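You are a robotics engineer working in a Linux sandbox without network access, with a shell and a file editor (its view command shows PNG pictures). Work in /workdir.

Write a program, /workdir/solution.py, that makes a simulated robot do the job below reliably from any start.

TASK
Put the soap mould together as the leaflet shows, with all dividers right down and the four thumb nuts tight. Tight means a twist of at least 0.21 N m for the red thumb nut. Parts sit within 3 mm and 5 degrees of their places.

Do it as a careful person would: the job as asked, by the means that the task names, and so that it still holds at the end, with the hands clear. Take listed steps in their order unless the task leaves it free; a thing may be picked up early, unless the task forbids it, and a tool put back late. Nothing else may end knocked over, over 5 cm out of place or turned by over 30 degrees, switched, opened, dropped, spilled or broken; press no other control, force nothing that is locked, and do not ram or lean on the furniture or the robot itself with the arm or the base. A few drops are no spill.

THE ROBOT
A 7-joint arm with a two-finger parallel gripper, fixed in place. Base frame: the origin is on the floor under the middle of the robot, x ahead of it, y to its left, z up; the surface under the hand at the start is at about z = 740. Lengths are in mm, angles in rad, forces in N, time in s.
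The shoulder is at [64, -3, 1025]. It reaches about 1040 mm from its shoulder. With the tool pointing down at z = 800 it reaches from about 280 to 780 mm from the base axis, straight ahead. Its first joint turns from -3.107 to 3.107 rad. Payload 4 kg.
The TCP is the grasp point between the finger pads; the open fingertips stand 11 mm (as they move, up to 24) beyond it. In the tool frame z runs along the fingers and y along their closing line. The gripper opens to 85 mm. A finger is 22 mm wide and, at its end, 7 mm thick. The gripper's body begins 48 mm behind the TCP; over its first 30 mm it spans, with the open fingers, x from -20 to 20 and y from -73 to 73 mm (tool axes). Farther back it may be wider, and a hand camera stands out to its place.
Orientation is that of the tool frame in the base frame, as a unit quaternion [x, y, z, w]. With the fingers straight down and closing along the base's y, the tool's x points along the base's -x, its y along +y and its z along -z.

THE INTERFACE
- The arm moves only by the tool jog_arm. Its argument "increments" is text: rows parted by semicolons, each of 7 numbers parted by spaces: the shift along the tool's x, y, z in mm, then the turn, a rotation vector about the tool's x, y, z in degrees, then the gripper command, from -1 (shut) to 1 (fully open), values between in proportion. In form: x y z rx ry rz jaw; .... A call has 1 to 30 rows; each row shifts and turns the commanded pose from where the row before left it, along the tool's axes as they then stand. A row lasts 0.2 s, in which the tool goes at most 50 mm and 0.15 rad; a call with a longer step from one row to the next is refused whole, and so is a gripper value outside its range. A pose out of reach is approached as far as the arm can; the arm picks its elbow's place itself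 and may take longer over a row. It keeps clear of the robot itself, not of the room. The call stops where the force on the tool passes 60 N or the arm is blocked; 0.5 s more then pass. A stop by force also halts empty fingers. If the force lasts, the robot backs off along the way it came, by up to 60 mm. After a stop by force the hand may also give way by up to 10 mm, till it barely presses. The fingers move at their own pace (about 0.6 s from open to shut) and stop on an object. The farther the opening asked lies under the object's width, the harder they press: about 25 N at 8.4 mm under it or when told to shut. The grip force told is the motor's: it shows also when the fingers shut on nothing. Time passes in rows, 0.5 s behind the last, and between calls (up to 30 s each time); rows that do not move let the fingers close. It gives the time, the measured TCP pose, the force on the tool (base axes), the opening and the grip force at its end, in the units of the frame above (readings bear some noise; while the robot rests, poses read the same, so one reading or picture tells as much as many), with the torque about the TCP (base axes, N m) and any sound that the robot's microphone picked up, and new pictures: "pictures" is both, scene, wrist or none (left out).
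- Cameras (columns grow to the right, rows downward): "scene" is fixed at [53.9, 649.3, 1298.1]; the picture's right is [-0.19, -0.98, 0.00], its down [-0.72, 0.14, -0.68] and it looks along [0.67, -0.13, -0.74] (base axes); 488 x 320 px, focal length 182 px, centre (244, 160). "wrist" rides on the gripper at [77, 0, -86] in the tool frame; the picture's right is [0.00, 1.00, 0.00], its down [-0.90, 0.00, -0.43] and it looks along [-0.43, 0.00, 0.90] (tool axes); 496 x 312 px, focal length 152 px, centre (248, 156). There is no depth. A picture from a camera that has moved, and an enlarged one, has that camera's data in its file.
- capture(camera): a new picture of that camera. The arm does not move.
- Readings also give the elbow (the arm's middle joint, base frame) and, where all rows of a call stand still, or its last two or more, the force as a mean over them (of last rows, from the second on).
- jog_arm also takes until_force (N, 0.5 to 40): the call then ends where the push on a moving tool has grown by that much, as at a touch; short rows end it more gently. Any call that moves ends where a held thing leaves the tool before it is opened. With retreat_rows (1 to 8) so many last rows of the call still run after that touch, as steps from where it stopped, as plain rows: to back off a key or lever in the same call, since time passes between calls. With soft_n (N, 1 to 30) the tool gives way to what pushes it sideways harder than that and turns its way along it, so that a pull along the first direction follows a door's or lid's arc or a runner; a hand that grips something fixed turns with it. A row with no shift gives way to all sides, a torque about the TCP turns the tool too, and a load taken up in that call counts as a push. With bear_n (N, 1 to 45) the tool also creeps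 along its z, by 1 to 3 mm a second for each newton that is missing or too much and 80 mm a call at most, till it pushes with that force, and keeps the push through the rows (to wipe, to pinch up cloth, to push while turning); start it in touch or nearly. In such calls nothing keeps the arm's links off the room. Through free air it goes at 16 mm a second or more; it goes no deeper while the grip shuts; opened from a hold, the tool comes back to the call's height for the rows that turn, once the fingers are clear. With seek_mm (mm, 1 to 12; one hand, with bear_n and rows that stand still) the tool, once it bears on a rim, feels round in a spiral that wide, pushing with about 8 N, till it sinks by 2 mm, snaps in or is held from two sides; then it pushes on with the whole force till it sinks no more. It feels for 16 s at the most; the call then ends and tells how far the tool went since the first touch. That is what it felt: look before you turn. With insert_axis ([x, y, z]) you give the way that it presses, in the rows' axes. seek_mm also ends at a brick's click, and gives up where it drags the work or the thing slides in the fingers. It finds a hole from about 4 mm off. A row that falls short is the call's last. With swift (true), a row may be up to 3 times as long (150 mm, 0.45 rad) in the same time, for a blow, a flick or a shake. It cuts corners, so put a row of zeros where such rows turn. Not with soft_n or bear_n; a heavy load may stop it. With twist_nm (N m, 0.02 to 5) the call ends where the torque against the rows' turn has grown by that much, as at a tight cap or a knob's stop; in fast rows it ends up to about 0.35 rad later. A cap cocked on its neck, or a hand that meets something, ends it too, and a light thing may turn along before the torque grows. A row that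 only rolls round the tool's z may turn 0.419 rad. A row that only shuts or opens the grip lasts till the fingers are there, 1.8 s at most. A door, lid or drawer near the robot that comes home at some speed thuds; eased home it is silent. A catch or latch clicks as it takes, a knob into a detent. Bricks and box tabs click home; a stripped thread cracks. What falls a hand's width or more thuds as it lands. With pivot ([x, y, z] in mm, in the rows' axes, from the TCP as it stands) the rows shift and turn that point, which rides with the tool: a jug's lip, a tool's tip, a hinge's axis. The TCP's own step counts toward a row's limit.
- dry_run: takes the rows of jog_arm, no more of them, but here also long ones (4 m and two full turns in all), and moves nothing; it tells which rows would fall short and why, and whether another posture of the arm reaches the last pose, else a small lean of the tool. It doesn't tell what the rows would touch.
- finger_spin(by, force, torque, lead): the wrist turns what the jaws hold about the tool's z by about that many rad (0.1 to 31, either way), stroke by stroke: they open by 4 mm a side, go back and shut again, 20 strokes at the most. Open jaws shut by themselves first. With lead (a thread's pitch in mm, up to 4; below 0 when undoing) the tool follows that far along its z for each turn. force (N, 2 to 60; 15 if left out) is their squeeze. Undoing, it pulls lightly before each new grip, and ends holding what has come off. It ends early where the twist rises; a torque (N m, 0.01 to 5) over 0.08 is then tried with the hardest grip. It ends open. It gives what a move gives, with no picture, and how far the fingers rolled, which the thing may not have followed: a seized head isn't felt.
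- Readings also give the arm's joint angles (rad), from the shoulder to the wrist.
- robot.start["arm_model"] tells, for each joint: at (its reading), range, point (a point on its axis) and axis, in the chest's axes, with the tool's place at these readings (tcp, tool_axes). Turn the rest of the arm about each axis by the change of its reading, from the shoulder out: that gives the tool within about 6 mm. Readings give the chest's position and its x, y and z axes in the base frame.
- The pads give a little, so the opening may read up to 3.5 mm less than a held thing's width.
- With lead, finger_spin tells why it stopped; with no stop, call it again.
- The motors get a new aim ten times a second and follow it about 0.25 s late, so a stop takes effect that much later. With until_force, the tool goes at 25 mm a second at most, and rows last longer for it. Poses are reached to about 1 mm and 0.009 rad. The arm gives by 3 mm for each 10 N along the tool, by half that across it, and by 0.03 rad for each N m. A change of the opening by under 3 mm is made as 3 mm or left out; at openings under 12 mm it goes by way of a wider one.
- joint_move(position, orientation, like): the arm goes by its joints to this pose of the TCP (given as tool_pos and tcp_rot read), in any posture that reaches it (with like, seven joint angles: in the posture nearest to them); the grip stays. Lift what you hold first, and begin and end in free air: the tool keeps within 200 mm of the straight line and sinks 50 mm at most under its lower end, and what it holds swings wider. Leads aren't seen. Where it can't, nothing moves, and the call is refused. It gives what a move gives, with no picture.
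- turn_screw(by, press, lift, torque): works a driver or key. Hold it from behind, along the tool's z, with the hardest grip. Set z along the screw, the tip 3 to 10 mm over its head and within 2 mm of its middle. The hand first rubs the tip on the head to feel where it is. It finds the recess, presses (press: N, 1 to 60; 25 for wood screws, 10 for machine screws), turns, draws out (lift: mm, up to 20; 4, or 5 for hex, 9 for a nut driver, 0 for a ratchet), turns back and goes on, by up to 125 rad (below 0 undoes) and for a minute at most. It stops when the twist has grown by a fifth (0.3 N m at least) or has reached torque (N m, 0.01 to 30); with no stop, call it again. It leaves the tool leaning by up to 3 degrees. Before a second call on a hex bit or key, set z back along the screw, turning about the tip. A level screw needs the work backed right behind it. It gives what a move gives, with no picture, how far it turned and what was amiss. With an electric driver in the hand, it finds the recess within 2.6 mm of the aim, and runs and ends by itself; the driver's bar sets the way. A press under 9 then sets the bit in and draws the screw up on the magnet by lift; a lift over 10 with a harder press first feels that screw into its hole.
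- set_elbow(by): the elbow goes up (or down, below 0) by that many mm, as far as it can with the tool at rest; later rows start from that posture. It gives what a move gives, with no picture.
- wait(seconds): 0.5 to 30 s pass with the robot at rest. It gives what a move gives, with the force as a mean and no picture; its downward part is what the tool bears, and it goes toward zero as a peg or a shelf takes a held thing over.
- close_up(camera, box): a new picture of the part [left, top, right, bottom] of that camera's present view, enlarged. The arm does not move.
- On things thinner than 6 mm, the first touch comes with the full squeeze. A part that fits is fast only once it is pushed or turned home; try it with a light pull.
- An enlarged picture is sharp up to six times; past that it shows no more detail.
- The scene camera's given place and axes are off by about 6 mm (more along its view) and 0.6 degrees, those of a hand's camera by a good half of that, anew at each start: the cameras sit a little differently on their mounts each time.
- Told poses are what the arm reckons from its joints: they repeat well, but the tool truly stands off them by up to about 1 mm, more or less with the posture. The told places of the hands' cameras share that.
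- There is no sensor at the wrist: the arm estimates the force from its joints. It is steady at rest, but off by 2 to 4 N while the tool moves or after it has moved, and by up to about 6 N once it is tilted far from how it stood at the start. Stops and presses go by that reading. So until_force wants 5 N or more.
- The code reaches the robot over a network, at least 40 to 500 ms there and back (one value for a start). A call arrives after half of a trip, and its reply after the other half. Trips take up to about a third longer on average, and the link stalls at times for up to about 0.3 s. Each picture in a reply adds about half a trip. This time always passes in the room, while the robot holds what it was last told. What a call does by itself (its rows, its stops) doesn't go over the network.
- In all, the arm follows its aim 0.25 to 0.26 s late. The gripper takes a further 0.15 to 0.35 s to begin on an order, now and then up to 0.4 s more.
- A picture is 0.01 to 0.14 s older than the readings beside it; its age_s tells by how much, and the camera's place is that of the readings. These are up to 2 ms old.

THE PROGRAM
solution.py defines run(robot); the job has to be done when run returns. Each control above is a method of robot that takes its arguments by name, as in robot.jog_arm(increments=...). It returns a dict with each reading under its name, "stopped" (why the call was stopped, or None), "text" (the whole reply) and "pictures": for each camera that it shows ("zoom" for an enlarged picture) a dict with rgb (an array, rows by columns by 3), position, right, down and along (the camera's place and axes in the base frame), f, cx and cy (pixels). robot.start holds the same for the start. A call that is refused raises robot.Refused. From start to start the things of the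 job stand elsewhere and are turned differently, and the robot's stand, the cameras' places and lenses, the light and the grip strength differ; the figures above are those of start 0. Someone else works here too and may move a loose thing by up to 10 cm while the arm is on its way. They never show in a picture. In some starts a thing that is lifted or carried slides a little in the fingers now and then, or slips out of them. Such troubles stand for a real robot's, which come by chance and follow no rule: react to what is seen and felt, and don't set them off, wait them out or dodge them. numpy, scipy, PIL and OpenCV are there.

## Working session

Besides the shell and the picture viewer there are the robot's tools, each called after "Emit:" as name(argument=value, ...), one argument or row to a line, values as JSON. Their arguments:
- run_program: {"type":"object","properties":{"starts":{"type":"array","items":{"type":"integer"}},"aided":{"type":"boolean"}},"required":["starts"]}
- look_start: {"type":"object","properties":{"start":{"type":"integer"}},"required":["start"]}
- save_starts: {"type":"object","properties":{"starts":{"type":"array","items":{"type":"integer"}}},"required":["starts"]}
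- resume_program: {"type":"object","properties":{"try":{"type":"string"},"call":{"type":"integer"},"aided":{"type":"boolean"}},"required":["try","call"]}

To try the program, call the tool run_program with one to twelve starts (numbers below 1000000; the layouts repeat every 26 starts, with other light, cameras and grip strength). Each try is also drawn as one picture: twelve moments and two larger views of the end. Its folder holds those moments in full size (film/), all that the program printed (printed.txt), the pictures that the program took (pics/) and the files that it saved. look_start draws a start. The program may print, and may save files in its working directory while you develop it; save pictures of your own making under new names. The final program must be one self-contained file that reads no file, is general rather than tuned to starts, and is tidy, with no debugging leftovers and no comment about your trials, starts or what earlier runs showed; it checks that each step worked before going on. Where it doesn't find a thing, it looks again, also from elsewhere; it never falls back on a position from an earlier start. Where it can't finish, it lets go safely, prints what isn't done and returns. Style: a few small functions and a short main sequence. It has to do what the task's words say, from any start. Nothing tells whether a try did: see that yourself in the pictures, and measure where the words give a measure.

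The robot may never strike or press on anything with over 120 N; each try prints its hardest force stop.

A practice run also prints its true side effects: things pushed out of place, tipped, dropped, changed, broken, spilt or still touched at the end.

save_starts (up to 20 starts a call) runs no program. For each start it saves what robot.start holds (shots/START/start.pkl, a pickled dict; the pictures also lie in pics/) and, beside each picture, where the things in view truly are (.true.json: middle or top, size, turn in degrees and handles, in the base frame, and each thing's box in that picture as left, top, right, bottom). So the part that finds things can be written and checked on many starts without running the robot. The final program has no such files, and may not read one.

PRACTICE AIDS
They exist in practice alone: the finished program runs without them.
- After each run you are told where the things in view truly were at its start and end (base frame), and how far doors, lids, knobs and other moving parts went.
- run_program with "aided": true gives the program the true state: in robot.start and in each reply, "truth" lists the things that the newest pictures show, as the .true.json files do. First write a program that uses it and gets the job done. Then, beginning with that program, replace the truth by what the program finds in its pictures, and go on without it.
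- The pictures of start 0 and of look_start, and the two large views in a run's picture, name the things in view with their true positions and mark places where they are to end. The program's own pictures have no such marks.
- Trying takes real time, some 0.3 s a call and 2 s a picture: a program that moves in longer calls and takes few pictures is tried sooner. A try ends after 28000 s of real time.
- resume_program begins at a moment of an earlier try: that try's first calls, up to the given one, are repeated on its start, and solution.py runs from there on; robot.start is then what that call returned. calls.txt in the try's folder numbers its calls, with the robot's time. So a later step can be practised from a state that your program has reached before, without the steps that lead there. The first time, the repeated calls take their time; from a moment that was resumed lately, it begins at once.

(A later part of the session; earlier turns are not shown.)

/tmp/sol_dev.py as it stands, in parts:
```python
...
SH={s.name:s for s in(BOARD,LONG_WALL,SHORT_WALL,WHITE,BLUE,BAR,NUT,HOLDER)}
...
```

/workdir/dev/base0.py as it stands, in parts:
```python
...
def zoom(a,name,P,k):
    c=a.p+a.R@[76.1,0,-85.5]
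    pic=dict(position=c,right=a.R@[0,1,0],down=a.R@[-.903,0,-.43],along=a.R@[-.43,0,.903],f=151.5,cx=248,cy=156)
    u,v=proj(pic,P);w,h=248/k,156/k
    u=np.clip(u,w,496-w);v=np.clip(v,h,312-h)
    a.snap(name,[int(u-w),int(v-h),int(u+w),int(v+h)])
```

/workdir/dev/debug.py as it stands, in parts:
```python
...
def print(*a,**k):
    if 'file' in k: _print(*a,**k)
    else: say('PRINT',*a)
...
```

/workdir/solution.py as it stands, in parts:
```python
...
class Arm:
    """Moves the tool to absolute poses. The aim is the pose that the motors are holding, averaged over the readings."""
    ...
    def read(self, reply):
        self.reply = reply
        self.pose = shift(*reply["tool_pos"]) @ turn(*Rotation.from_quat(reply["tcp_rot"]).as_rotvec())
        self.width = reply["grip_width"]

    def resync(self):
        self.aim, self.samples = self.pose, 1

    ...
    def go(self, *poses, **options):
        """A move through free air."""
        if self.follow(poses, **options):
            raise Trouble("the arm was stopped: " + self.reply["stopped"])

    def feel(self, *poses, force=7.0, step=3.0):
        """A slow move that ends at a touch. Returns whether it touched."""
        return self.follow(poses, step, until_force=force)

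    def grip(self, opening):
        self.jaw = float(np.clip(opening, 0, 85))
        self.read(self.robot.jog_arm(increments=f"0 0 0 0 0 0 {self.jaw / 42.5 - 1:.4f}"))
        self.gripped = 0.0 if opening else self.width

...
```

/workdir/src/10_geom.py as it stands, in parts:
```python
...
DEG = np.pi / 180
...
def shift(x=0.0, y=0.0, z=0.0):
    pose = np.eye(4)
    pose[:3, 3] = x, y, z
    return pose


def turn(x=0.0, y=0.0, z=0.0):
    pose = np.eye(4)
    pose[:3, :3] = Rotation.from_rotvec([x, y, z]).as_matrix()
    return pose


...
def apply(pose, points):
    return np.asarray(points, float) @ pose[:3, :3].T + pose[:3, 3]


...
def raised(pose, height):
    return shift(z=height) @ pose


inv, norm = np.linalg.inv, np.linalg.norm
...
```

View /workdir/runs/037_start213/film.png

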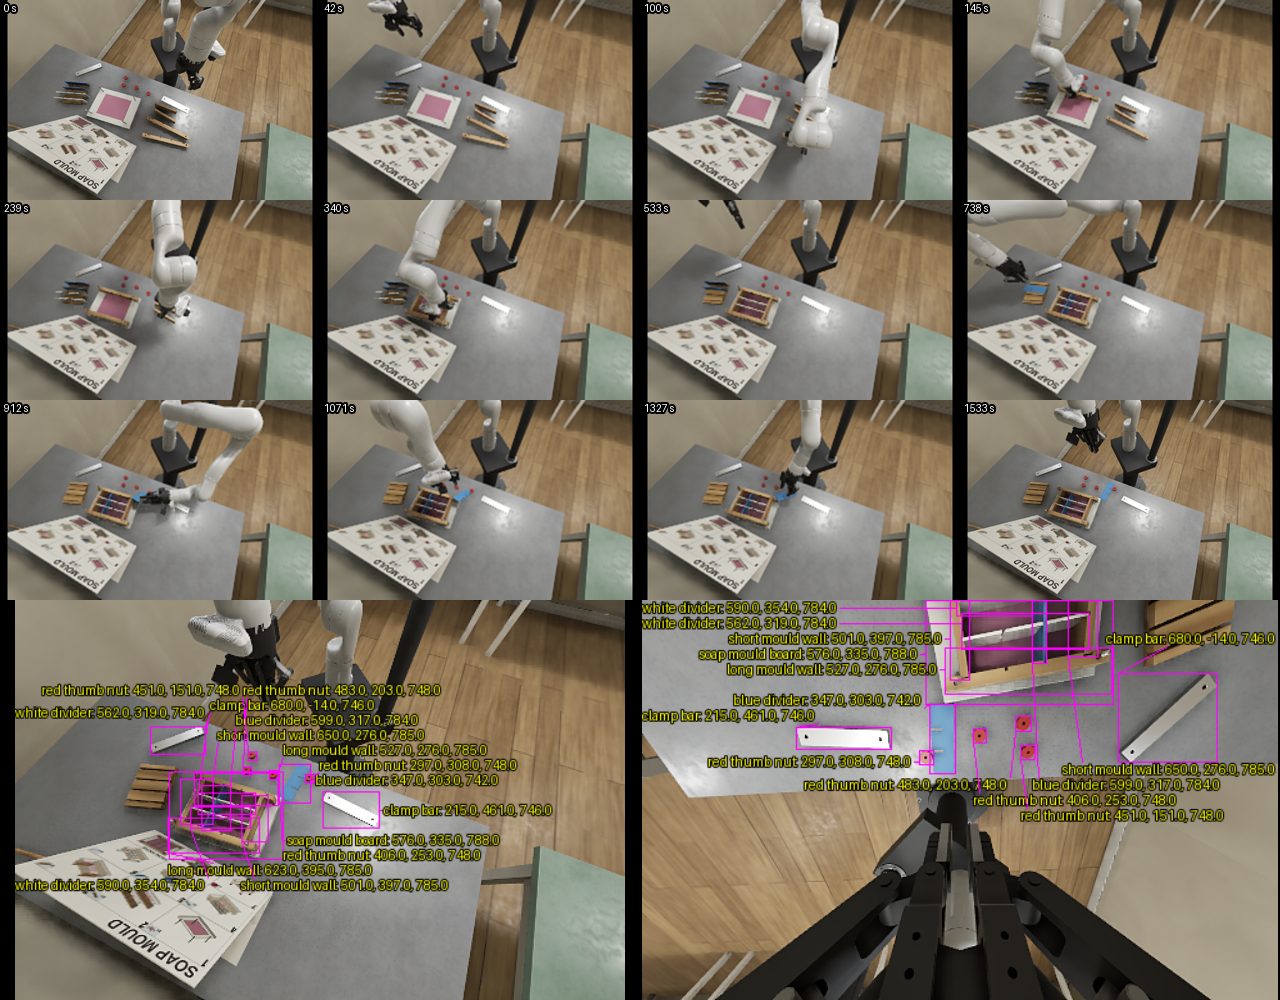

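View /workdir/runs/037_start216/film.png

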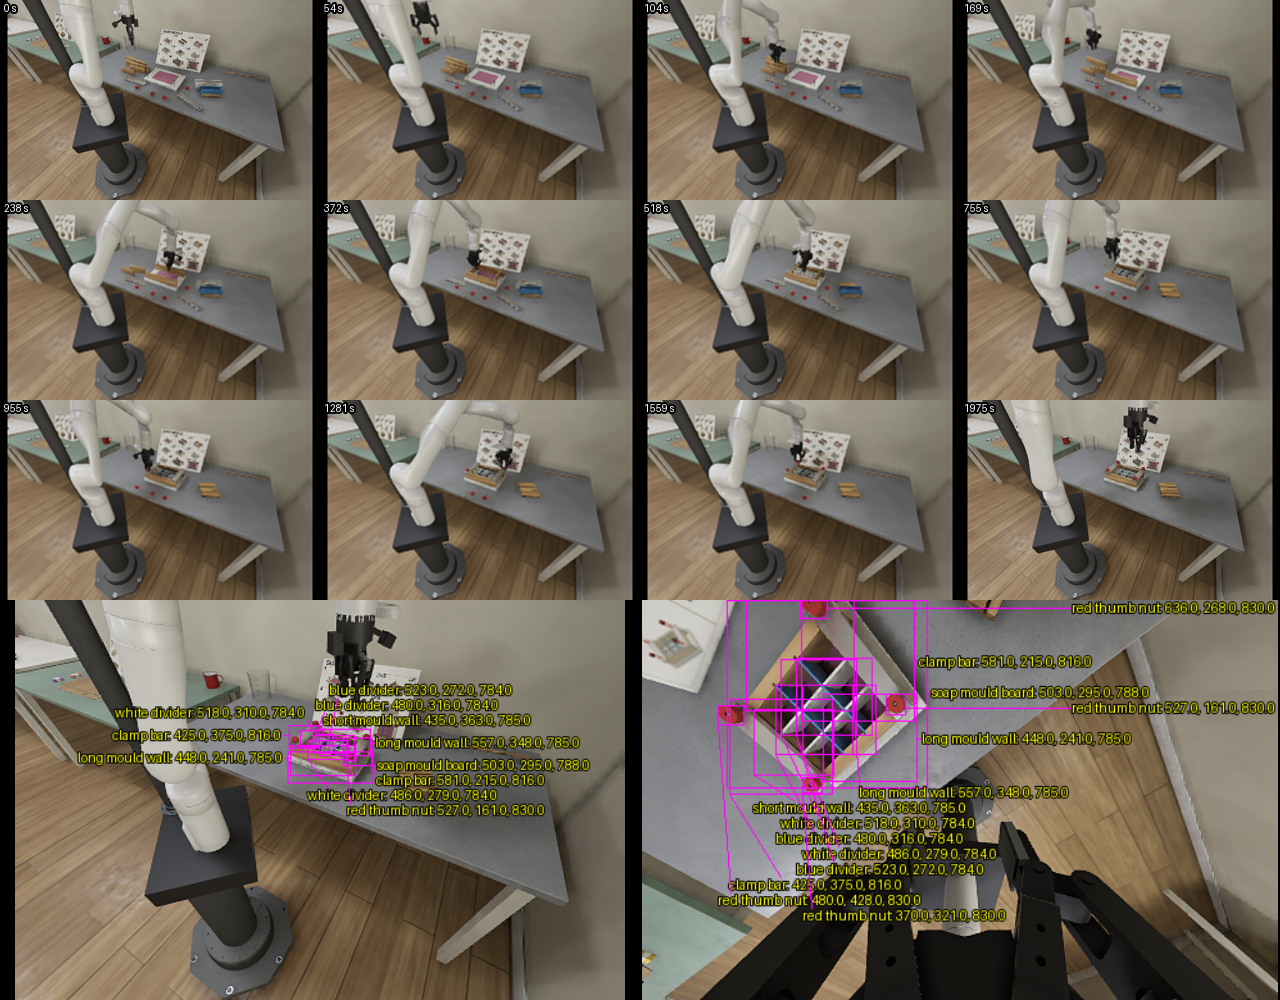

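```bash
cd /workdir; ls runs/037_start213 | head; grep -v close_up runs/037_start213/calls.txt | cut -c1-170 | sed -n '185,330p'
```

```text
calls.txt
film
film.png
pics
printed.txt
solution.py
411 602.4 s jog_arm
416 606.2 s jog_arm
421 609.9 s jog_arm
426 613.7 s jog_arm
431 618.5 s jog_arm
436 623.3 s jog_arm
441 628.0 s jog_arm
446 635.9 s jog_arm
451 639.3 s jog_arm
456 642.7 s jog_arm
461 649.0 s jog_arm
463 652.2 s jog_arm
465 654.5 s jog_arm
467 656.6 s jog_arm
469 659.7 s jog_arm
471 662.5 s jog_arm
473 667.4 s jog_arm
475 669.5 s jog_arm
476 670.9 s jog_arm
477 673.9 s jog_arm
479 675.9 s jog_arm
480 678.8 s jog_arm
481 680.2 s jog_arm
485 683.0 s jog_arm
486 688.1 s jog_arm
491 693.5 s jog_arm
499 698.0 s jog_arm
500 699.9 s jog_arm
501 702.4 s jog_arm
502 706.1 s jog_arm
503 708.7 s jog_arm
504 712.6 s jog_arm
505 713.9 s jog_arm
506 716.0 s jog_arm
507 718.1 s jog_arm
512 721.6 s jog_arm
517 737.6 s jog_arm
520 741.8 s jog_arm
521 743.7 s jog_arm
522 746.7 s jog_arm
524 748.7 s jog_arm
525 751.5 s jog_arm
526 753.4 s jog_arm
527 755.4 s jog_arm
531 758.1 s jog_arm
532 765.0 s jog_arm
533 765.8 s jog_arm
537 770.9 s jog_arm
538 773.4 s jog_arm
539 775.9 s jog_arm
540 777.5 s jog_arm
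541 778.8 s jog_arm
542 780.9 s jog_arm
543 785.8 s jog_arm
545 788.0 s jog_arm
546 789.5 s jog_arm
547 792.5 s jog_arm
549 794.4 s jog_arm
550 797.3 s jog_arm
551 798.8 s jog_arm
552 799.9 s jog_arm
553 802.0 s jog_arm
554 805.1 s jog_arm
555 806.5 s jog_arm
556 808.0 s jog_arm
557 809.7 s joint_move
558 812.8 s jog_arm
563 816.5 s jog_arm
568 820.3 s jog_arm
573 824.1 s jog_arm
578 828.8 s jog_arm
583 833.6 s jog_arm
588 838.4 s jog_arm
593 848.5 s jog_arm
598 851.5 s jog_arm
603 854.4 s jog_arm
608 860.3 s jog_arm
610 862.7 s jog_arm
612 864.8 s jog_arm
614 869.9 s jog_arm
617 872.6 s jog_arm
618 875.1 s jog_arm
619 878.2 s jog_arm
621 880.1 s jog_arm
622 883.0 s jog_arm
623 885.5 s jog_arm
624 887.3 s jog_arm
628 890.0 s jog_arm
629 891.5 s jog_arm
633 900.2 s jog_arm
634 902.1 s jog_arm
635 904.6 s jog_arm
636 907.1 s jog_arm
637 909.0 s jog_arm
638 910.1 s jog_arm
639 912.2 s jog_arm
640 917.1 s jog_arm
642 919.1 s jog_arm
643 920.6 s jog_arm
644 923.6 s jog_arm
646 925.6 s jog_arm
647 928.5 s jog_arm
648 929.8 s jog_arm
649 931.0 s jog_arm
650 933.1 s jog_arm
651 936.6 s jog_arm
652 938.1 s jog_arm
653 939.4 s jog_arm
654 940.9 s joint_move
655 944.6 s jog_arm
660 948.4 s jog_arm
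665 952.1 s jog_arm
670 955.9 s jog_arm
675 960.6 s jog_arm
680 965.4 s jog_arm
685 970.2 s jog_arm
690 981.4 s jog_arm
695 984.4 s jog_arm
700 987.3 s jog_arm
705 993.2 s jog_arm
707 995.3 s jog_arm
709 997.5 s jog_arm
711 1008.3 s jog_arm
712 1011.3 s jog_arm
715 1014.8 s jog_arm
716 1017.1 s jog_arm
717 1020.1 s jog_arm
719 1022.1 s jog_arm
720 1025.0 s jog_arm
721 1027.3 s jog_arm
722 1029.1 s jog_arm
726 1031.8 s jog_arm
727 1039.0 s jog_arm
728 1039.8 s jog_arm
729 1046.5 s jog_arm
730 1048.6 s jog_arm
734 1053.6 s jog_arm
735 1056.1 s jog_arm
736 1058.8 s jog_arm
737 1060.5 s jog_arm
738 1061.8 s jog_arm
739 1063.9 s jog_arm
740 1071.0 s jog_arm
741 1072.5 s jog_arm
743 1074.5 s jog_arm
744 1075.9 s jog_arm
```

```bash
cd /workdir; cat dev/pics.py; ls runs/037_start213/pics | wc -l; ls runs/037_start213/pics | sed -n '1,6p'; grep -v close_up runs/037_start213/calls.txt | cut -c1-170 | sed -n '150,186p;330,400p' | tr '\n' ';'
```

```text
import sys,glob,re
from PIL import Image, ImageDraw
def picmap(run):
    calls=[int(l.split()[0]) for l in open(f'/workdir/runs/{run}/calls.txt') if 'close_up' in l]
    fs=sorted(glob.glob(f'/workdir/runs/{run}/pics/*_zoom.png'),key=lambda f:int(f.split('/')[-1].split('_')[0]))
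    return dict(zip(calls,fs))
if __name__=='__main__':
    m=picmap(sys.argv[1]);ids=[int(a) for a in sys.argv[2:]]
    W=Image.new('RGB',(496*min(3,len(ids)),312*((len(ids)+2)//3)))
        im=Image.open(m[i]).convert('RGB').resize((496,312));ImageDraw.Draw(im).text((3,3),f'call {i} {m[i][-12:]}',fill='yellow');W.paste(im,(k%3*496,k//3*312))
    W.save('/workdir/v1.png')
1158
000_scene.json
000_scene.png
000_wrist.json
000_wrist.png
006_zoom.json
006_zoom.png
339 508.8 s jog_arm;340 511.8 s jog_arm;342 513.8 s jog_arm;343 516.6 s jog_arm;344 517.9 s jog_arm;348 520.6 s jog_arm;349 522.1 s jog_arm;350 523.5 s jog_arm;351 525.5 s jog_arm;352 529.9 s jog_arm;353 531.4 s jog_arm;354 532.9 s jog_arm;355 534.1 s joint_move;356 536.0 s jog_arm;361 539.8 s jog_arm;366 543.5 s jog_arm;371 547.2 s jog_arm;376 552.0 s jog_arm;381 556.8 s jog_arm;386 561.5 s jog_arm;391 571.4 s jog_arm;393 573.4 s jog_arm;394 575.1 s jog_arm;395 578.1 s jog_arm;397 580.0 s jog_arm;398 582.9 s jog_arm;399 584.2 s jog_arm;403 586.9 s jog_arm;404 588.6 s jog_arm;405 590.0 s jog_arm;406 592.1 s jog_arm;407 596.2 s jog_arm;408 598.1 s jog_arm;409 599.4 s jog_arm;410 600.5 s joint_move;411 602.4 s jog_arm;416 606.2 s jog_arm;744 1075.9 s jog_arm;745 1078.9 s jog_arm;747 1080.9 s jog_arm;748 1083.8 s jog_arm;749 1085.1 s jog_arm;750 1086.2 s jog_arm;751 1088.2 s jog_arm;752 1091.7 s jog_arm;753 1093.4 s jog_arm;754 1094.9 s jog_arm;755 1095.9 s joint_move;756 1100.4 s jog_arm;761 1104.4 s jog_arm;766 1108.1 s jog_arm;771 1111.9 s jog_arm;776 1116.6 s jog_arm;781 1121.4 s jog_arm;786 1126.2 s jog_arm;791 1137.2 s jog_arm;796 1140.2 s jog_arm;801 1143.2 s jog_arm;806 1148.9 s jog_arm;808 1151.0 s jog_arm;810 1153.2 s jog_arm;812 1163.7 s jog_arm;813 1168.4 s jog_arm;816 1171.7 s jog_arm;817 1174.1 s jog_arm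;818 1177.1 s jog_arm;820 1179.1 s jog_arm;821 1182.0 s jog_arm;822 1184.5 s jog_arm;823 1186.4 s jog_arm;827 1189.2 s jog_arm;828 1196.5 s jog_arm;829 1197.4 s jog_arm;830 1204.1 s jog_arm;831 1206.2 s jog_arm;835 1211.2 s jog_arm;836 1213.7 s jog_arm;837 1216.2 s jog_arm;838 1218.0 s jog_arm;839 1219.3 s jog_arm;840 1221.4 s jog_arm;841 1228.5 s jog_arm;842 1229.8 s jog_arm;844 1232.0 s jog_arm;845 1233.5 s jog_arm;846 1236.5 s jog_arm;848 1238.5 s jog_arm;849 1241.4 s jog_arm;850 1242.6 s jog_arm;851 1243.9 s jog_arm;852 1246.0 s jog_arm;853 1249.7 s jog_arm;854 1251.6 s jog_arm;855 1252.9 s jog_arm;856 1253.9 s joint_move;857 1257.0 s jog_arm;862 1260.9 s jog_arm;867 1264.7 s jog_arm;872 1268.4 s jog_arm;877 1273.2 s jog_arm;882 1277.9 s jog_arm;887 1282.7 s jog_arm;892 1293.8 s jog_arm;897 1296.7 s jog_arm;902 1299.7 s jog_arm;907 1305.9 s jog_arm;909 1308.2 s jog_arm;911 1310.8 s jog_arm;
```

```bash
cd /workdir; python dev/pics.py 037_start213 341 346 347 396 401 402 474 478 483; cp v1.png v2.png;  python dev/pics.py 037_start213 534 535 536 544 548 631 632 641 645; cp v1.png v3.png; python dev/pics.py 037_start213 731 732 733 742 746 833 834 843 847
```

```text
(no output)
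```

View /workdir/v2.png

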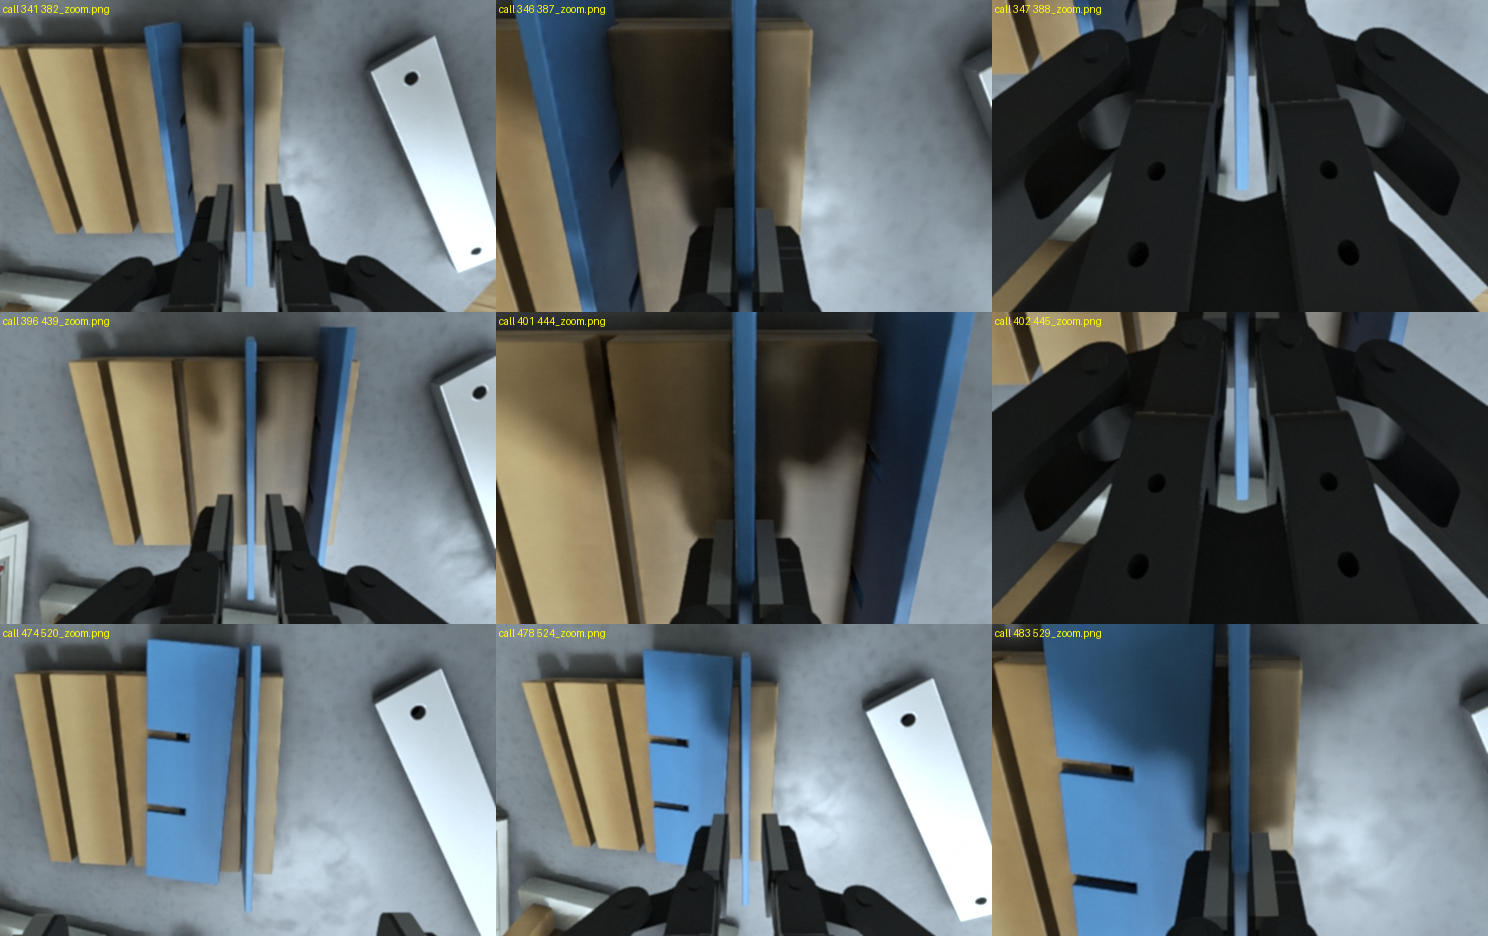

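View /workdir/v3.png

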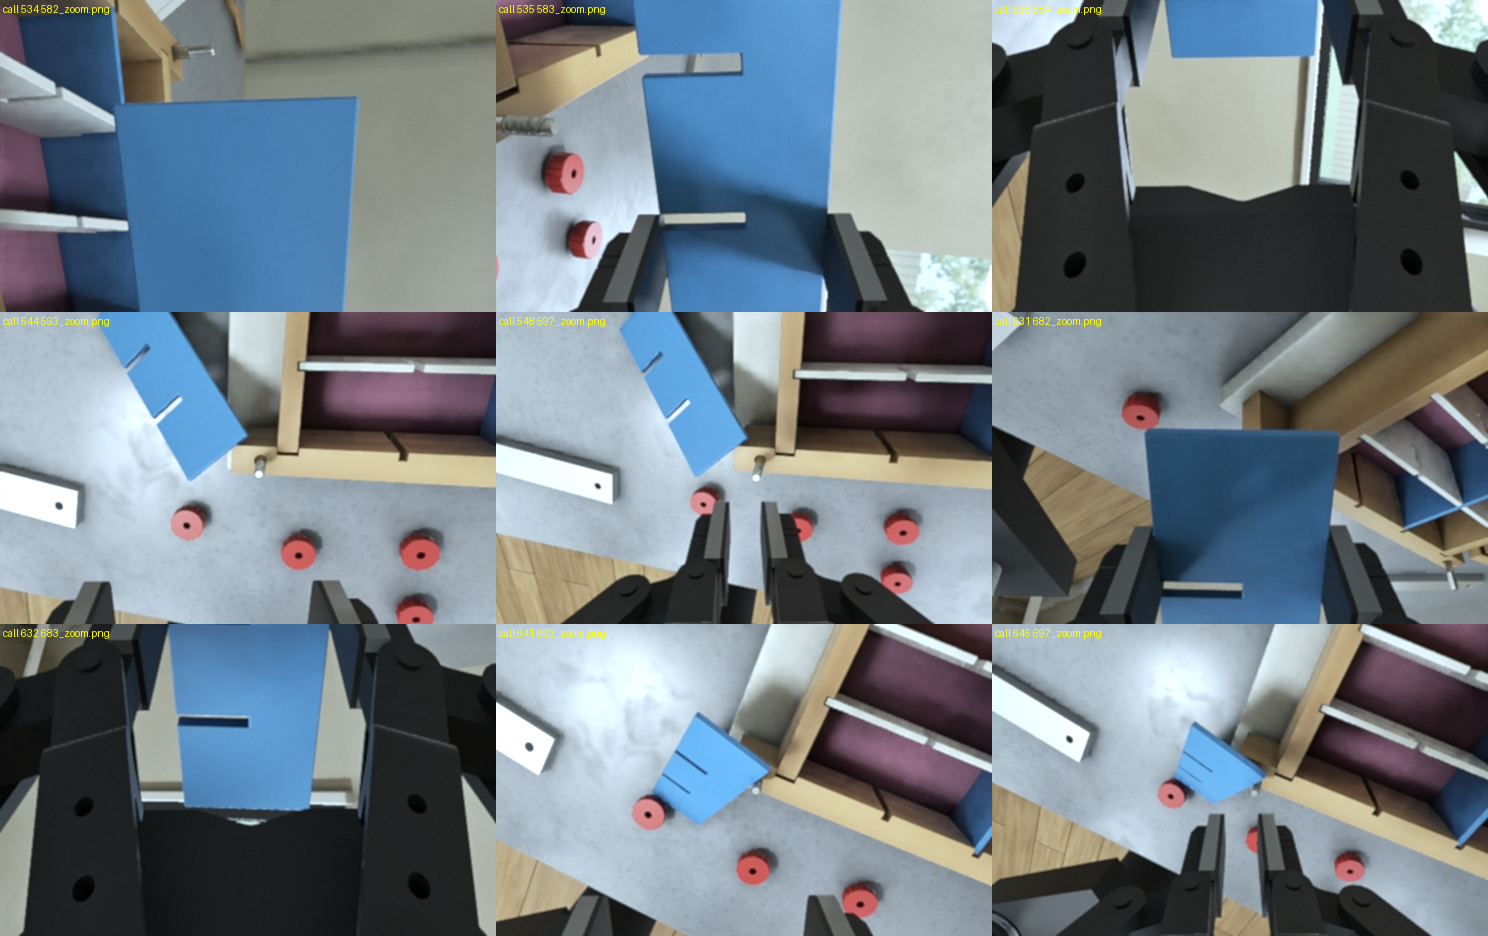

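View /workdir/v1.png

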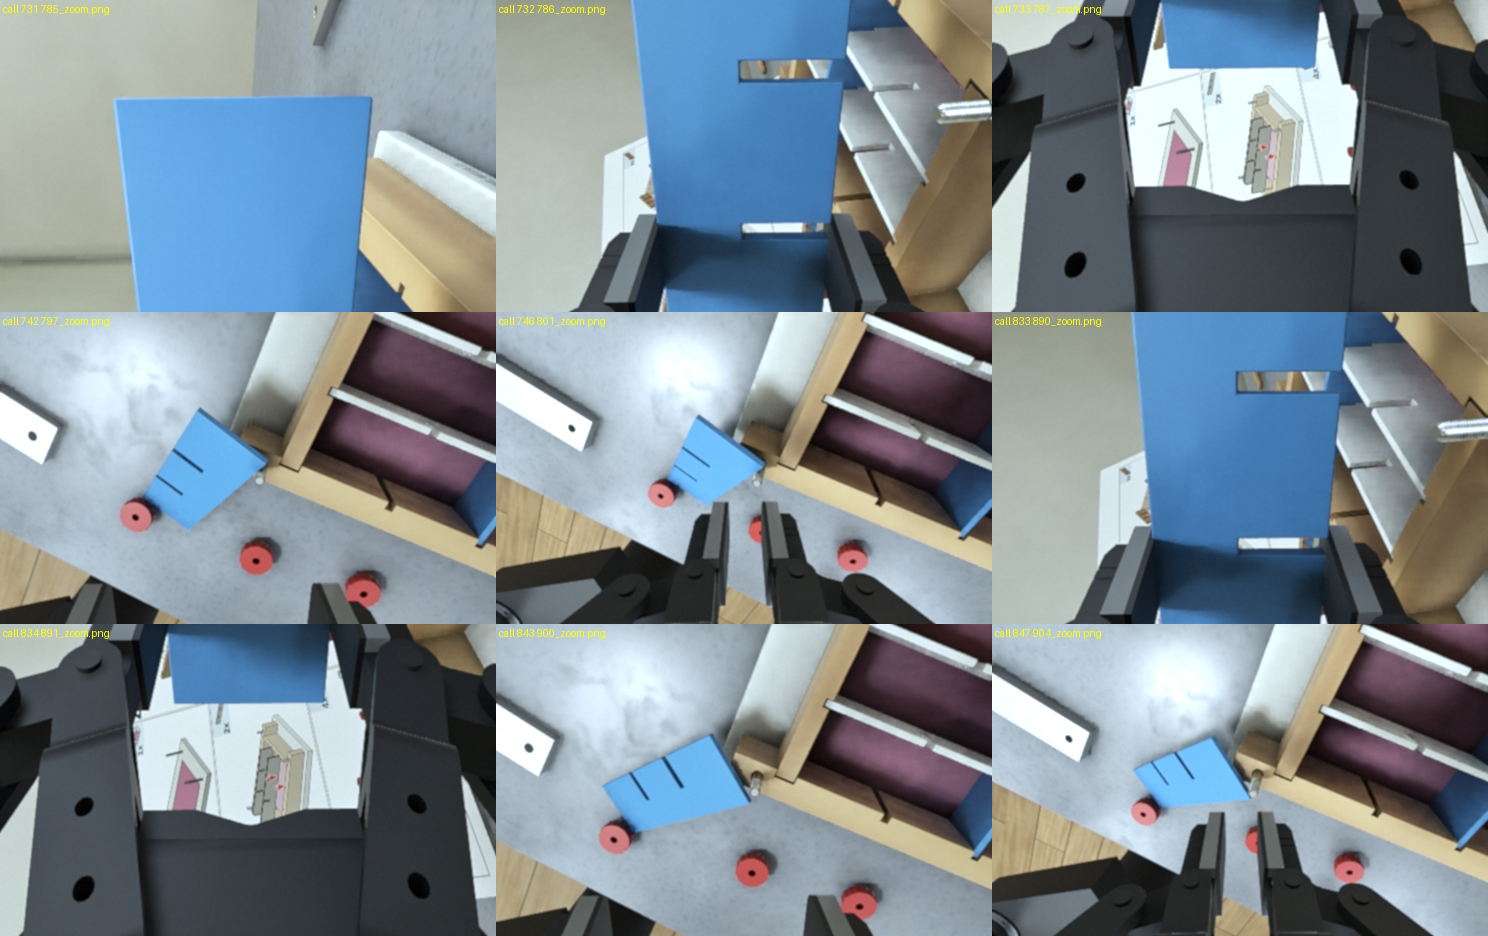

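```bash
cd /workdir; cat > dev/probe.py <<'EOF'
import json
np.set_printoptions(suppress=True,precision=1,linewidth=200)
def run(robot):
    r=robot.start
    def show(tag):
        z=robot.capture(camera='wrist')
        T=z['truth']
        b=[t for t in T if 'board' in t['name']]
        tool=shift(*z['tool_pos'])@turn(*Rotation.from_quat(z['tcp_rot']).as_rotvec())
        B=shift(576,335,760)@turn(z=-39*DEG)
        if tag=='start': print(json.dumps(b)); print('tool in board',(inv(B)@tool).round(2))
        for t in T:
            if 'blue' in t['name'] and t['foot_top_z'][1]!=808: print(tag,z['grip_width'],z['force'],apply(inv(B),t['centre']),{k:v for k,v in t.items() if k not in('name','box','centre')})
        robot.capture(camera='scene')
        return z
    z=show('start');w=z['grip_width']
    for d in (3,6,10):
        robot.jog_arm(increments=f"0 0 0 0 0 0 {(w+d)/42.5-1:.4f}");show(f'open{d}')
    robot.jog_arm(increments=";".join([f"0 0 -9 0 0 0 {(w+d)/42.5-1:.4f}"]*5));show('back')
EOF
cat src/10_geom.py dev/probe.py > solution.py
```

```text
(no output)
```

Emit:
resume_program(
  try="037_start213",
  call=540,
  aided=true,
)

```text
start 213: the program crashed; ended at 778 s after 1 calls; force stops 0; side effects: sm cross2 is still touched; picture: runs/038_start213/film.png
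truly, at the start (base frame, mm): soap mould board middle [576.0, 335.0, 788.0], turned -39.0 degrees; long mould wall middle [359.0, 637.0, 765.0], turned -35.0 degrees; short mould wall middle [308.0, 510.0, 765.0], turned -53.0 degrees; long mould wall middle [323.0, 577.0, 765.0], turned -49.0 degrees; short mould wall middle [283.0, 467.0, 765.0], turned -45.0 degrees; white divider middle [794.0, 161.0, 772.0], turned -27.0 degrees; blue divider middle [760.0, 93.0, 772.0], turned -27.0 degrees; clamp bar middle [215.0, 461.0, 746.0], turned -50.0 degrees; white divider middle [811.0, 195.0, 772.0], turned -27.0 degrees; blue divider middle [777.0, 127.0, 772.0], turned -27.0 degrees; clamp bar middle [680.0, -14.0, 746.0], turned -175.0 degrees; red thumb nut middle [347.0, 325.0, 748.0], turned -129.0 degrees; red thumb nut middle [483.0, 203.0, 748.0], turned 133.0 degrees; red thumb nut middle [406.0, 253.0, 748.0], turned 66.0 degrees; red thumb nut middle [451.0, 151.0, 748.0], turned 171.0 degrees
truly, at the end (base frame, mm): soap mould board middle [576.0, 335.0, 788.0], turned -39.0 degrees; long mould wall middle [527.0, 276.0, 785.0], turned 141.0 degrees; short mould wall middle [650.0, 276.0, 785.0], turned -129.0 degrees; long mould wall middle [623.0, 395.0, 785.0], turned -39.0 degrees; short mould wall middle [501.0, 397.0, 785.0], turned 51.0 degrees; white divider middle [589.0, 354.0, 784.0], turned 141.0 degrees; blue divider middle [598.0, 317.0, 784.0], turned 51.0 degrees; clamp bar middle [215.0, 461.0, 746.0], turned -50.0 degrees; white divider middle [561.0, 319.0, 784.0], turned -39.0 degrees; blue divider middle [436.0, 351.0, 834.0], turned 51.0 degrees; clamp bar middle [680.0, -14.0, 746.0], turned -175.0 degrees; red thumb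 nut middle [483.0, 203.0, 748.0], turned 133.0 degrees; red thumb nut middle [406.0, 253.0, 748.0], turned 66.0 degrees; red thumb nut middle [451.0, 151.0, 748.0], turned 171.0 degrees; soap mould leaflet middle [732.0, 515.0, 873.0], turned -48.0 degrees; divider holder middle [787.0, 145.0, 751.0], turned -27.0 degrees
Traceback (most recent call last):
  File "solution.py", line 109, in run
    z=show('start');w=z['grip_width']
  File "solution.py", line 102, in show
    tool=shift(*z['tool_pos'])@turn(*Rotation.from_quat(z['tcp_rot']).as_rotvec())
                ~^^^^^^^^^^^^
KeyError: 'tool_pos'
```

```bash
cd /workdir; cat > dev/probe.py <<'EOF'
import json
np.set_printoptions(suppress=True,precision=2,linewidth=200)
def run(robot):
    B=shift(576,335,760)@turn(z=-39*DEG)
    def show(tag,z):
        T=robot.capture(camera='wrist')['truth']
        tool=shift(*z['tool_pos'])@turn(*Rotation.from_quat(z['tcp_rot']).as_rotvec())
        if tag=='start': print('tool in board',(inv(B)@tool).round(2))
        for t in T:
            if 'blue' in t['name'] and t['foot_top_z'][1]!=808: print(tag,z['grip_width'],z['force'],apply(inv(B),t['centre']),apply(inv(tool),t['centre']),{k:v for k,v in t.items() if k not in('name','box','centre','size')})
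    z=robot.start;show('start',z);w=z['grip_width']
    for d in (3,6,10):
        show(f'open{d}',robot.jog_arm(increments=f"0 0 0 0 0 0 {(w+d)/42.5-1:.4f}"))
    for i in range(3):
        show('back',robot.jog_arm(increments=";".join([f"0 0 -3 0 0 0 {(w+d)/42.5-1:.4f}"]*2)))
EOF
cat src/10_geom.py dev/probe.py > solution.py
```

```text
(no output)
```

Emit:
resume_program(
  try="037_start213",
  call=540,
  aided=true,
)

```text
start 213: the program ran to its end; ended at 787 s after 13 calls; force stops 0; side effects: none; picture: runs/039_start213/film.png
truly, at the start (base frame, mm): soap mould board middle [576.0, 335.0, 788.0], turned -39.0 degrees; long mould wall middle [359.0, 637.0, 765.0], turned -35.0 degrees; short mould wall middle [308.0, 510.0, 765.0], turned -53.0 degrees; long mould wall middle [323.0, 577.0, 765.0], turned -49.0 degrees; short mould wall middle [283.0, 467.0, 765.0], turned -45.0 degrees; white divider middle [794.0, 161.0, 772.0], turned -27.0 degrees; blue divider middle [760.0, 93.0, 772.0], turned -27.0 degrees; clamp bar middle [215.0, 461.0, 746.0], turned -50.0 degrees; white divider middle [811.0, 195.0, 772.0], turned -27.0 degrees; blue divider middle [777.0, 127.0, 772.0], turned -27.0 degrees; clamp bar middle [680.0, -14.0, 746.0], turned -175.0 degrees; red thumb nut middle [347.0, 325.0, 748.0], turned -129.0 degrees; red thumb nut middle [483.0, 203.0, 748.0], turned 133.0 degrees; red thumb nut middle [406.0, 253.0, 748.0], turned 66.0 degrees; red thumb nut middle [451.0, 151.0, 748.0], turned 171.0 degrees
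truly, at the end (base frame, mm): soap mould board middle [576.0, 335.0, 788.0], turned -39.0 degrees; long mould wall middle [527.0, 276.0, 785.0], turned 141.0 degrees; short mould wall middle [650.0, 276.0, 785.0], turned -129.0 degrees; long mould wall middle [623.0, 395.0, 785.0], turned -39.0 degrees; short mould wall middle [501.0, 397.0, 785.0], turned 51.0 degrees; white divider middle [589.0, 354.0, 784.0], turned 141.0 degrees; blue divider middle [598.0, 317.0, 784.0], turned 51.0 degrees; clamp bar middle [215.0, 461.0, 746.0], turned -50.0 degrees; white divider middle [561.0, 319.0, 784.0], turned -39.0 degrees; blue divider middle [403.0, 466.0, 742.0], turned 101.0 degrees; clamp bar middle [680.0, -14.0, 746.0], turned -175.0 degrees; red thumb nut middle [483.0, 203.0, 748.0], turned 133.0 degrees; red thumb nut middle [406.0, 253.0, 748.0], turned 66.0 degrees; red thumb nut middle [451.0, 151.0, 748.0], turned 171.0 degrees; soap mould leaflet middle [732.0, 515.0, 873.0], turned -48.0 degrees
tool in board [[  -0.01    0.17    0.99 -137.77]
 [   1.     -0.02    0.01 -107.31]
 [   0.02    0.99   -0.17   76.9 ]
 [   0.      0.      0.      1.  ]]
start 48.2 [2.4, 0.5, 0.2] [-118.87  -75.67   74.  ] [31.49 -0.17 19.37] {'yaw': 51.0, 'tilt': 9, 'foot_top_z': [810.0, 858.0]}
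open3 51.1 [1.2, -1.0, -0.2] [-216.89   -7.07  -18.  ] [ 100.06 -107.81  -60.68] {'yaw': 101.0, 'tilt': 90, 'foot_top_z': [740.0, 744.0]}
open6 54.4 [1.2, -1.0, -0.2] [-216.89   -7.07  -18.  ] [  99.98 -107.8   -60.61] {'yaw': 101.0, 'tilt': 90, 'foot_top_z': [740.0, 744.0]}
open10 58.3 [1.1, -0.9, -0.2] [-216.89   -7.07  -18.  ] [  99.98 -107.8   -60.61] {'yaw': 101.0, 'tilt': 90, 'foot_top_z': [740.0, 744.0]}
back 58.3 [3.5, 0.7, 0.4] [-216.89   -7.07  -18.  ] [ 100.98 -107.87  -54.13] {'yaw': 101.0, 'tilt': 90, 'foot_top_z': [740.0, 744.0]}
back 58.3 [3.3, -0.1, -0.7] [-216.89   -7.07  -18.  ] [ 100.63 -107.14  -48.37] {'yaw': 101.0, 'tilt': 90, 'foot_top_z': [740.0, 744.0]}
back 58.3 [2.5, 0.3, 0.0] [-216.89   -7.07  -18.  ] [ 100.11 -107.39  -41.92] {'yaw': 101.0, 'tilt': 90, 'foot_top_z': [740.0, 744.0]}
```

```bash
cd /workdir; cat > dev/probe.py <<'EOF'
np.set_printoptions(suppress=True,precision=2,linewidth=200)
def run(robot):
    B=shift(576,335,760)@turn(z=-39*DEG)
    def show(tag,z):
        T=robot.close_up(camera='wrist',box=[165,52,331,156])['truth']
        tool=shift(*z['tool_pos'])@turn(*Rotation.from_quat(z['tcp_rot']).as_rotvec())
        for t in T:
            if 'blue' in t['name'] and norm(np.array(t['centre'][:2])-[598,317])>20: print(tag,z['grip_width'],z['gripper_force'],z['force'],z['ft_torque'],apply(inv(B),t['centre']),apply(inv(tool),t['centre']),t['yaw'],t['tilt'],t['foot_top_z'])
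    z=robot.start;show('start',z);w=z['grip_width']
    for d in (36.6,39.8,43,46.2,49.4,52.6):
        show(f'open{d}',robot.jog_arm(increments=f"0 0 0 0 0 0 {d/42.5-1:.4f}"))
EOF
cat src/10_geom.py dev/probe.py > solution.py
```

```text
(no output)
```

Emit:
resume_program(
  try="037_start213",
  call=540,
  aided=true,
)

```text
start 213: the program ran to its end; ended at 787 s after 13 calls; force stops 0; side effects: none; picture: runs/040_start213/film.png
truly, at the start (base frame, mm): soap mould board middle [576.0, 335.0, 788.0], turned -39.0 degrees; long mould wall middle [359.0, 637.0, 765.0], turned -35.0 degrees; short mould wall middle [308.0, 510.0, 765.0], turned -53.0 degrees; long mould wall middle [323.0, 577.0, 765.0], turned -49.0 degrees; short mould wall middle [283.0, 467.0, 765.0], turned -45.0 degrees; white divider middle [794.0, 161.0, 772.0], turned -27.0 degrees; blue divider middle [760.0, 93.0, 772.0], turned -27.0 degrees; clamp bar middle [215.0, 461.0, 746.0], turned -50.0 degrees; white divider middle [811.0, 195.0, 772.0], turned -27.0 degrees; blue divider middle [777.0, 127.0, 772.0], turned -27.0 degrees; clamp bar middle [680.0, -14.0, 746.0], turned -175.0 degrees; red thumb nut middle [347.0, 325.0, 748.0], turned -129.0 degrees; red thumb nut middle [483.0, 203.0, 748.0], turned 133.0 degrees; red thumb nut middle [406.0, 253.0, 748.0], turned 66.0 degrees; red thumb nut middle [451.0, 151.0, 748.0], turned 171.0 degrees
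truly, at the end (base frame, mm): soap mould board middle [576.0, 335.0, 788.0], turned -39.0 degrees; long mould wall middle [527.0, 276.0, 785.0], turned 141.0 degrees; short mould wall middle [650.0, 276.0, 785.0], turned -129.0 degrees; long mould wall middle [623.0, 395.0, 785.0], turned -39.0 degrees; short mould wall middle [501.0, 397.0, 785.0], turned 51.0 degrees; white divider middle [589.0, 354.0, 784.0], turned 141.0 degrees; blue divider middle [598.0, 317.0, 784.0], turned 51.0 degrees; clamp bar middle [215.0, 461.0, 746.0], turned -50.0 degrees; white divider middle [561.0, 319.0, 784.0], turned -39.0 degrees; blue divider middle [408.0, 462.0, 742.0], turned 98.0 degrees; clamp bar middle [680.0, -14.0, 746.0], turned -175.0 degrees; red thumb nut middle [483.0, 203.0, 748.0], turned 133.0 degrees; red thumb nut middle [406.0, 253.0, 748.0], turned 66.0 degrees; red thumb nut middle [451.0, 151.0, 748.0], turned 171.0 degrees; soap mould leaflet middle [732.0, 515.0, 873.0], turned -48.0 degrees; divider holder middle [787.0, 145.0, 751.0], turned -27.0 degrees
start 48.2 21.6 [2.4, 0.5, 0.2] [-0.39, -0.2, -0.46] [-118.87  -75.67   74.  ] [31.49 -0.17 19.37] 51.0 9 [810.0, 858.0]
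open36.6 48.2 21.8 [2.0, 0.2, -0.8] [-0.55, -0.39, -0.38] [-118.87  -75.67   74.  ] [31.29 -0.18 19.44] 51.0 10 [809.0, 858.0]
open39.8 48.2 21.5 [2.1, 0.3, -0.2] [-0.54, -0.43, -0.37] [-118.87  -75.67   74.  ] [31.35 -0.14 19.41] 51.0 10 [809.0, 858.0]
open43 48.2 21.4 [2.1, 0.3, -0.2] [-0.53, -0.42, -0.37] [-118.87  -75.67   74.  ] [31.44 -0.08 19.44] 51.0 10 [809.0, 858.0]
open46.2 47.9 21.6 [1.6, 0.1, -1.5] [-0.56, -0.37, -0.38] [-118.87  -75.67   74.  ] [31.47 -0.02 19.54] 51.0 10 [810.0, 858.0]
open49.4 50.0 0.1 [1.6, 0.1, -1.9] [-0.58, -0.37, -0.39] [-155.74  -47.62   31.  ] [ 59.3  -49.16  -9.  ] 95.0 90 [740.0, 842.0]
open52.6 53.3 0.1 [1.8, 0.1, -1.9] [-0.58, -0.36, -0.39] [-210.48   -7.03  -18.  ] [  99.72 -107.26  -54.02] 98.0 90 [740.0, 744.0]
```

```bash
cd /workdir; ls runs/033_start*/state*.pkl | head -1; cat > dev/probe.py <<'EOF'
np.set_printoptions(suppress=True,precision=1,linewidth=200)
def run(robot):
    B=shift(575.7,335.3,760)@turn(z=-39*DEG)
    arm=Arm.__new__(Arm);arm.robot=robot;arm.read(robot.start);arm.resync();arm.jaw=0;arm.gripped=0
    def show(tag):
        T=robot.close_up(camera='wrist',box=[165,52,331,156])['truth']
        for t in T:
            if 'blue' in t['name'] and norm(np.array(t['centre'][:2])-[598,317])>20:
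                print(tag,arm.width,apply(inv(B),t['centre']),apply(inv(arm.pose),t['centre']),t['yaw'],t['tilt'],t['foot_top_z']);return t
    def hold_of(t):
        h=np.eye(4);h[:3,:3]=np.array([[-1,0,0],[0,0,1],[0,1,0]]).T;h[:3,3]=apply(inv(arm.pose),t['centre'])*[1,0,1]+[0,24,0];return h
    hold=hold_of(show('start'))
    for lean,angle in TRIALS:
        d=3.8+26*np.tan(lean*DEG);a=angle*DEG
        goal=B@shift(-112,-76.5,50)@turn(z=a)@shift(SH*d/np.tan(a),-d)@turn(x=-lean*DEG)@shift(0,-2,48)
        arm.go(raised(arm.aim@shift(z=-3),35),step=8);arm.go(raised(goal,35)@inv(hold),step=8)
        arm.feel(raised(goal,5)@inv(hold),force=6,step=3)
        arm.feel(raised(goal,-2)@inv(hold),force=6,step=1) or arm.feel(raised(goal,-15)@inv(hold),force=6,step=1)
        show(f'set {lean} {angle}');arm.grip(58);t=show('   open')
        if not t or t['tilt']>40: return
        arm.grip(0);arm.gripped=0;hold=hold_of(show('   again'))
TRIALS=[(20,-90),(17,-90),(20,-110),(17,-110),(20,-70),(17,-70),(20,-130),(14,-90)];SH=.5
EOF
cat src/10_geom.py src/20* src/30* dev/probe.py > solution.py
```

```text
runs/033_start100/state100.pkl
```

Emit:
resume_program(
  try="037_start213",
  call=540,
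  aided=true,
)

```text
start 213: the program ran to its end; ended at 791 s after 9 calls; force stops 0; side effects: none; picture: runs/041_start213/film.png
truly, at the start (base frame, mm): soap mould board middle [576.0, 335.0, 788.0], turned -39.0 degrees; long mould wall middle [359.0, 637.0, 765.0], turned -35.0 degrees; short mould wall middle [308.0, 510.0, 765.0], turned -53.0 degrees; long mould wall middle [323.0, 577.0, 765.0], turned -49.0 degrees; short mould wall middle [283.0, 467.0, 765.0], turned -45.0 degrees; white divider middle [794.0, 161.0, 772.0], turned -27.0 degrees; blue divider middle [760.0, 93.0, 772.0], turned -27.0 degrees; clamp bar middle [215.0, 461.0, 746.0], turned -50.0 degrees; white divider middle [811.0, 195.0, 772.0], turned -27.0 degrees; blue divider middle [777.0, 127.0, 772.0], turned -27.0 degrees; clamp bar middle [680.0, -14.0, 746.0], turned -175.0 degrees; red thumb nut middle [347.0, 325.0, 748.0], turned -129.0 degrees; red thumb nut middle [483.0, 203.0, 748.0], turned 133.0 degrees; red thumb nut middle [406.0, 253.0, 748.0], turned 66.0 degrees; red thumb nut middle [451.0, 151.0, 748.0], turned 171.0 degrees
truly, at the end (base frame, mm): soap mould board middle [576.0, 335.0, 788.0], turned -39.0 degrees; long mould wall middle [528.0, 276.0, 785.0], turned 141.0 degrees; short mould wall middle [650.0, 276.0, 785.0], turned -129.0 degrees; long mould wall middle [623.0, 395.0, 785.0], turned -39.0 degrees; short mould wall middle [501.0, 397.0, 785.0], turned 51.0 degrees; white divider middle [589.0, 354.0, 784.0], turned 141.0 degrees; blue divider middle [598.0, 317.0, 784.0], turned 51.0 degrees; clamp bar middle [215.0, 461.0, 746.0], turned -50.0 degrees; white divider middle [561.0, 319.0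, 784.0], turned -39.0 degrees; blue divider middle [388.0, 427.0, 753.0], turned 124.0 degrees; clamp bar middle [680.0, -14.0, 746.0], turned -175.0 degrees; red thumb nut middle [483.0, 203.0, 748.0], turned 133.0 degrees; red thumb nut middle [451.0, 151.0, 748.0], turned 171.0 degrees; soap mould leaflet middle [732.0, 515.0, 873.0], turned -48.0 degrees; divider holder middle [787.0, 145.0, 751.0], turned -27.0 degrees
start 48.2 [-118.4  -75.7   74. ] [31.5 -0.2 19.4] 51.0 9 [810.0, 858.0]
set 20 -90 47.9 [-119.2  -76.3   73. ] [31.  -0.2 19.1] 52.0 19 [809.0, 857.0]
   open 58.0 [-203.6  -46.9   -7. ] [  61.5 -102.3  -33.4] 124.0 89 [740.0, 767.0]
```

```bash
cd /workdir; ls runs/039_start213/pics runs/041_start213/pics runs/039_start213/film | tr '\n' ' '; python - <<'EOF'
from PIL import Image
import glob
fs=sorted(glob.glob('runs/040_start213/pics/*zoom.png'))[-3:]+sorted(glob.glob('runs/041_start213/pics/*zoom.png'))
W=Image.new('RGB',(1488,624))
for k,f in enumerate(fs[:6]): W.paste(Image.open(f).convert('RGB').resize((496,312)),(k%3*496,k//3*312))
W.save('v1.png')
EOF
```

```text
runs/039_start213/film: 00_776s.png 01_776s.png 02_776s.png 03_776s.png 04_776s.png 05_776s.png 06_787s.png 07_787s.png 08_787s.png 09_787s.png 10_787s.png 11_787s.png  runs/039_start213/pics: 591_wrist.json 591_wrist.png 593_wrist.json 593_wrist.png 595_wrist.json 595_wrist.png 597_wrist.json 597_wrist.png 599_wrist.json 599_wrist.png 601_wrist.json 601_wrist.png 603_wrist.json 603_wrist.png  runs/041_start213/pics: 591_zoom.json 591_zoom.png 597_zoom.json 597_zoom.png 599_zoom.json 599_zoom.png 
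```

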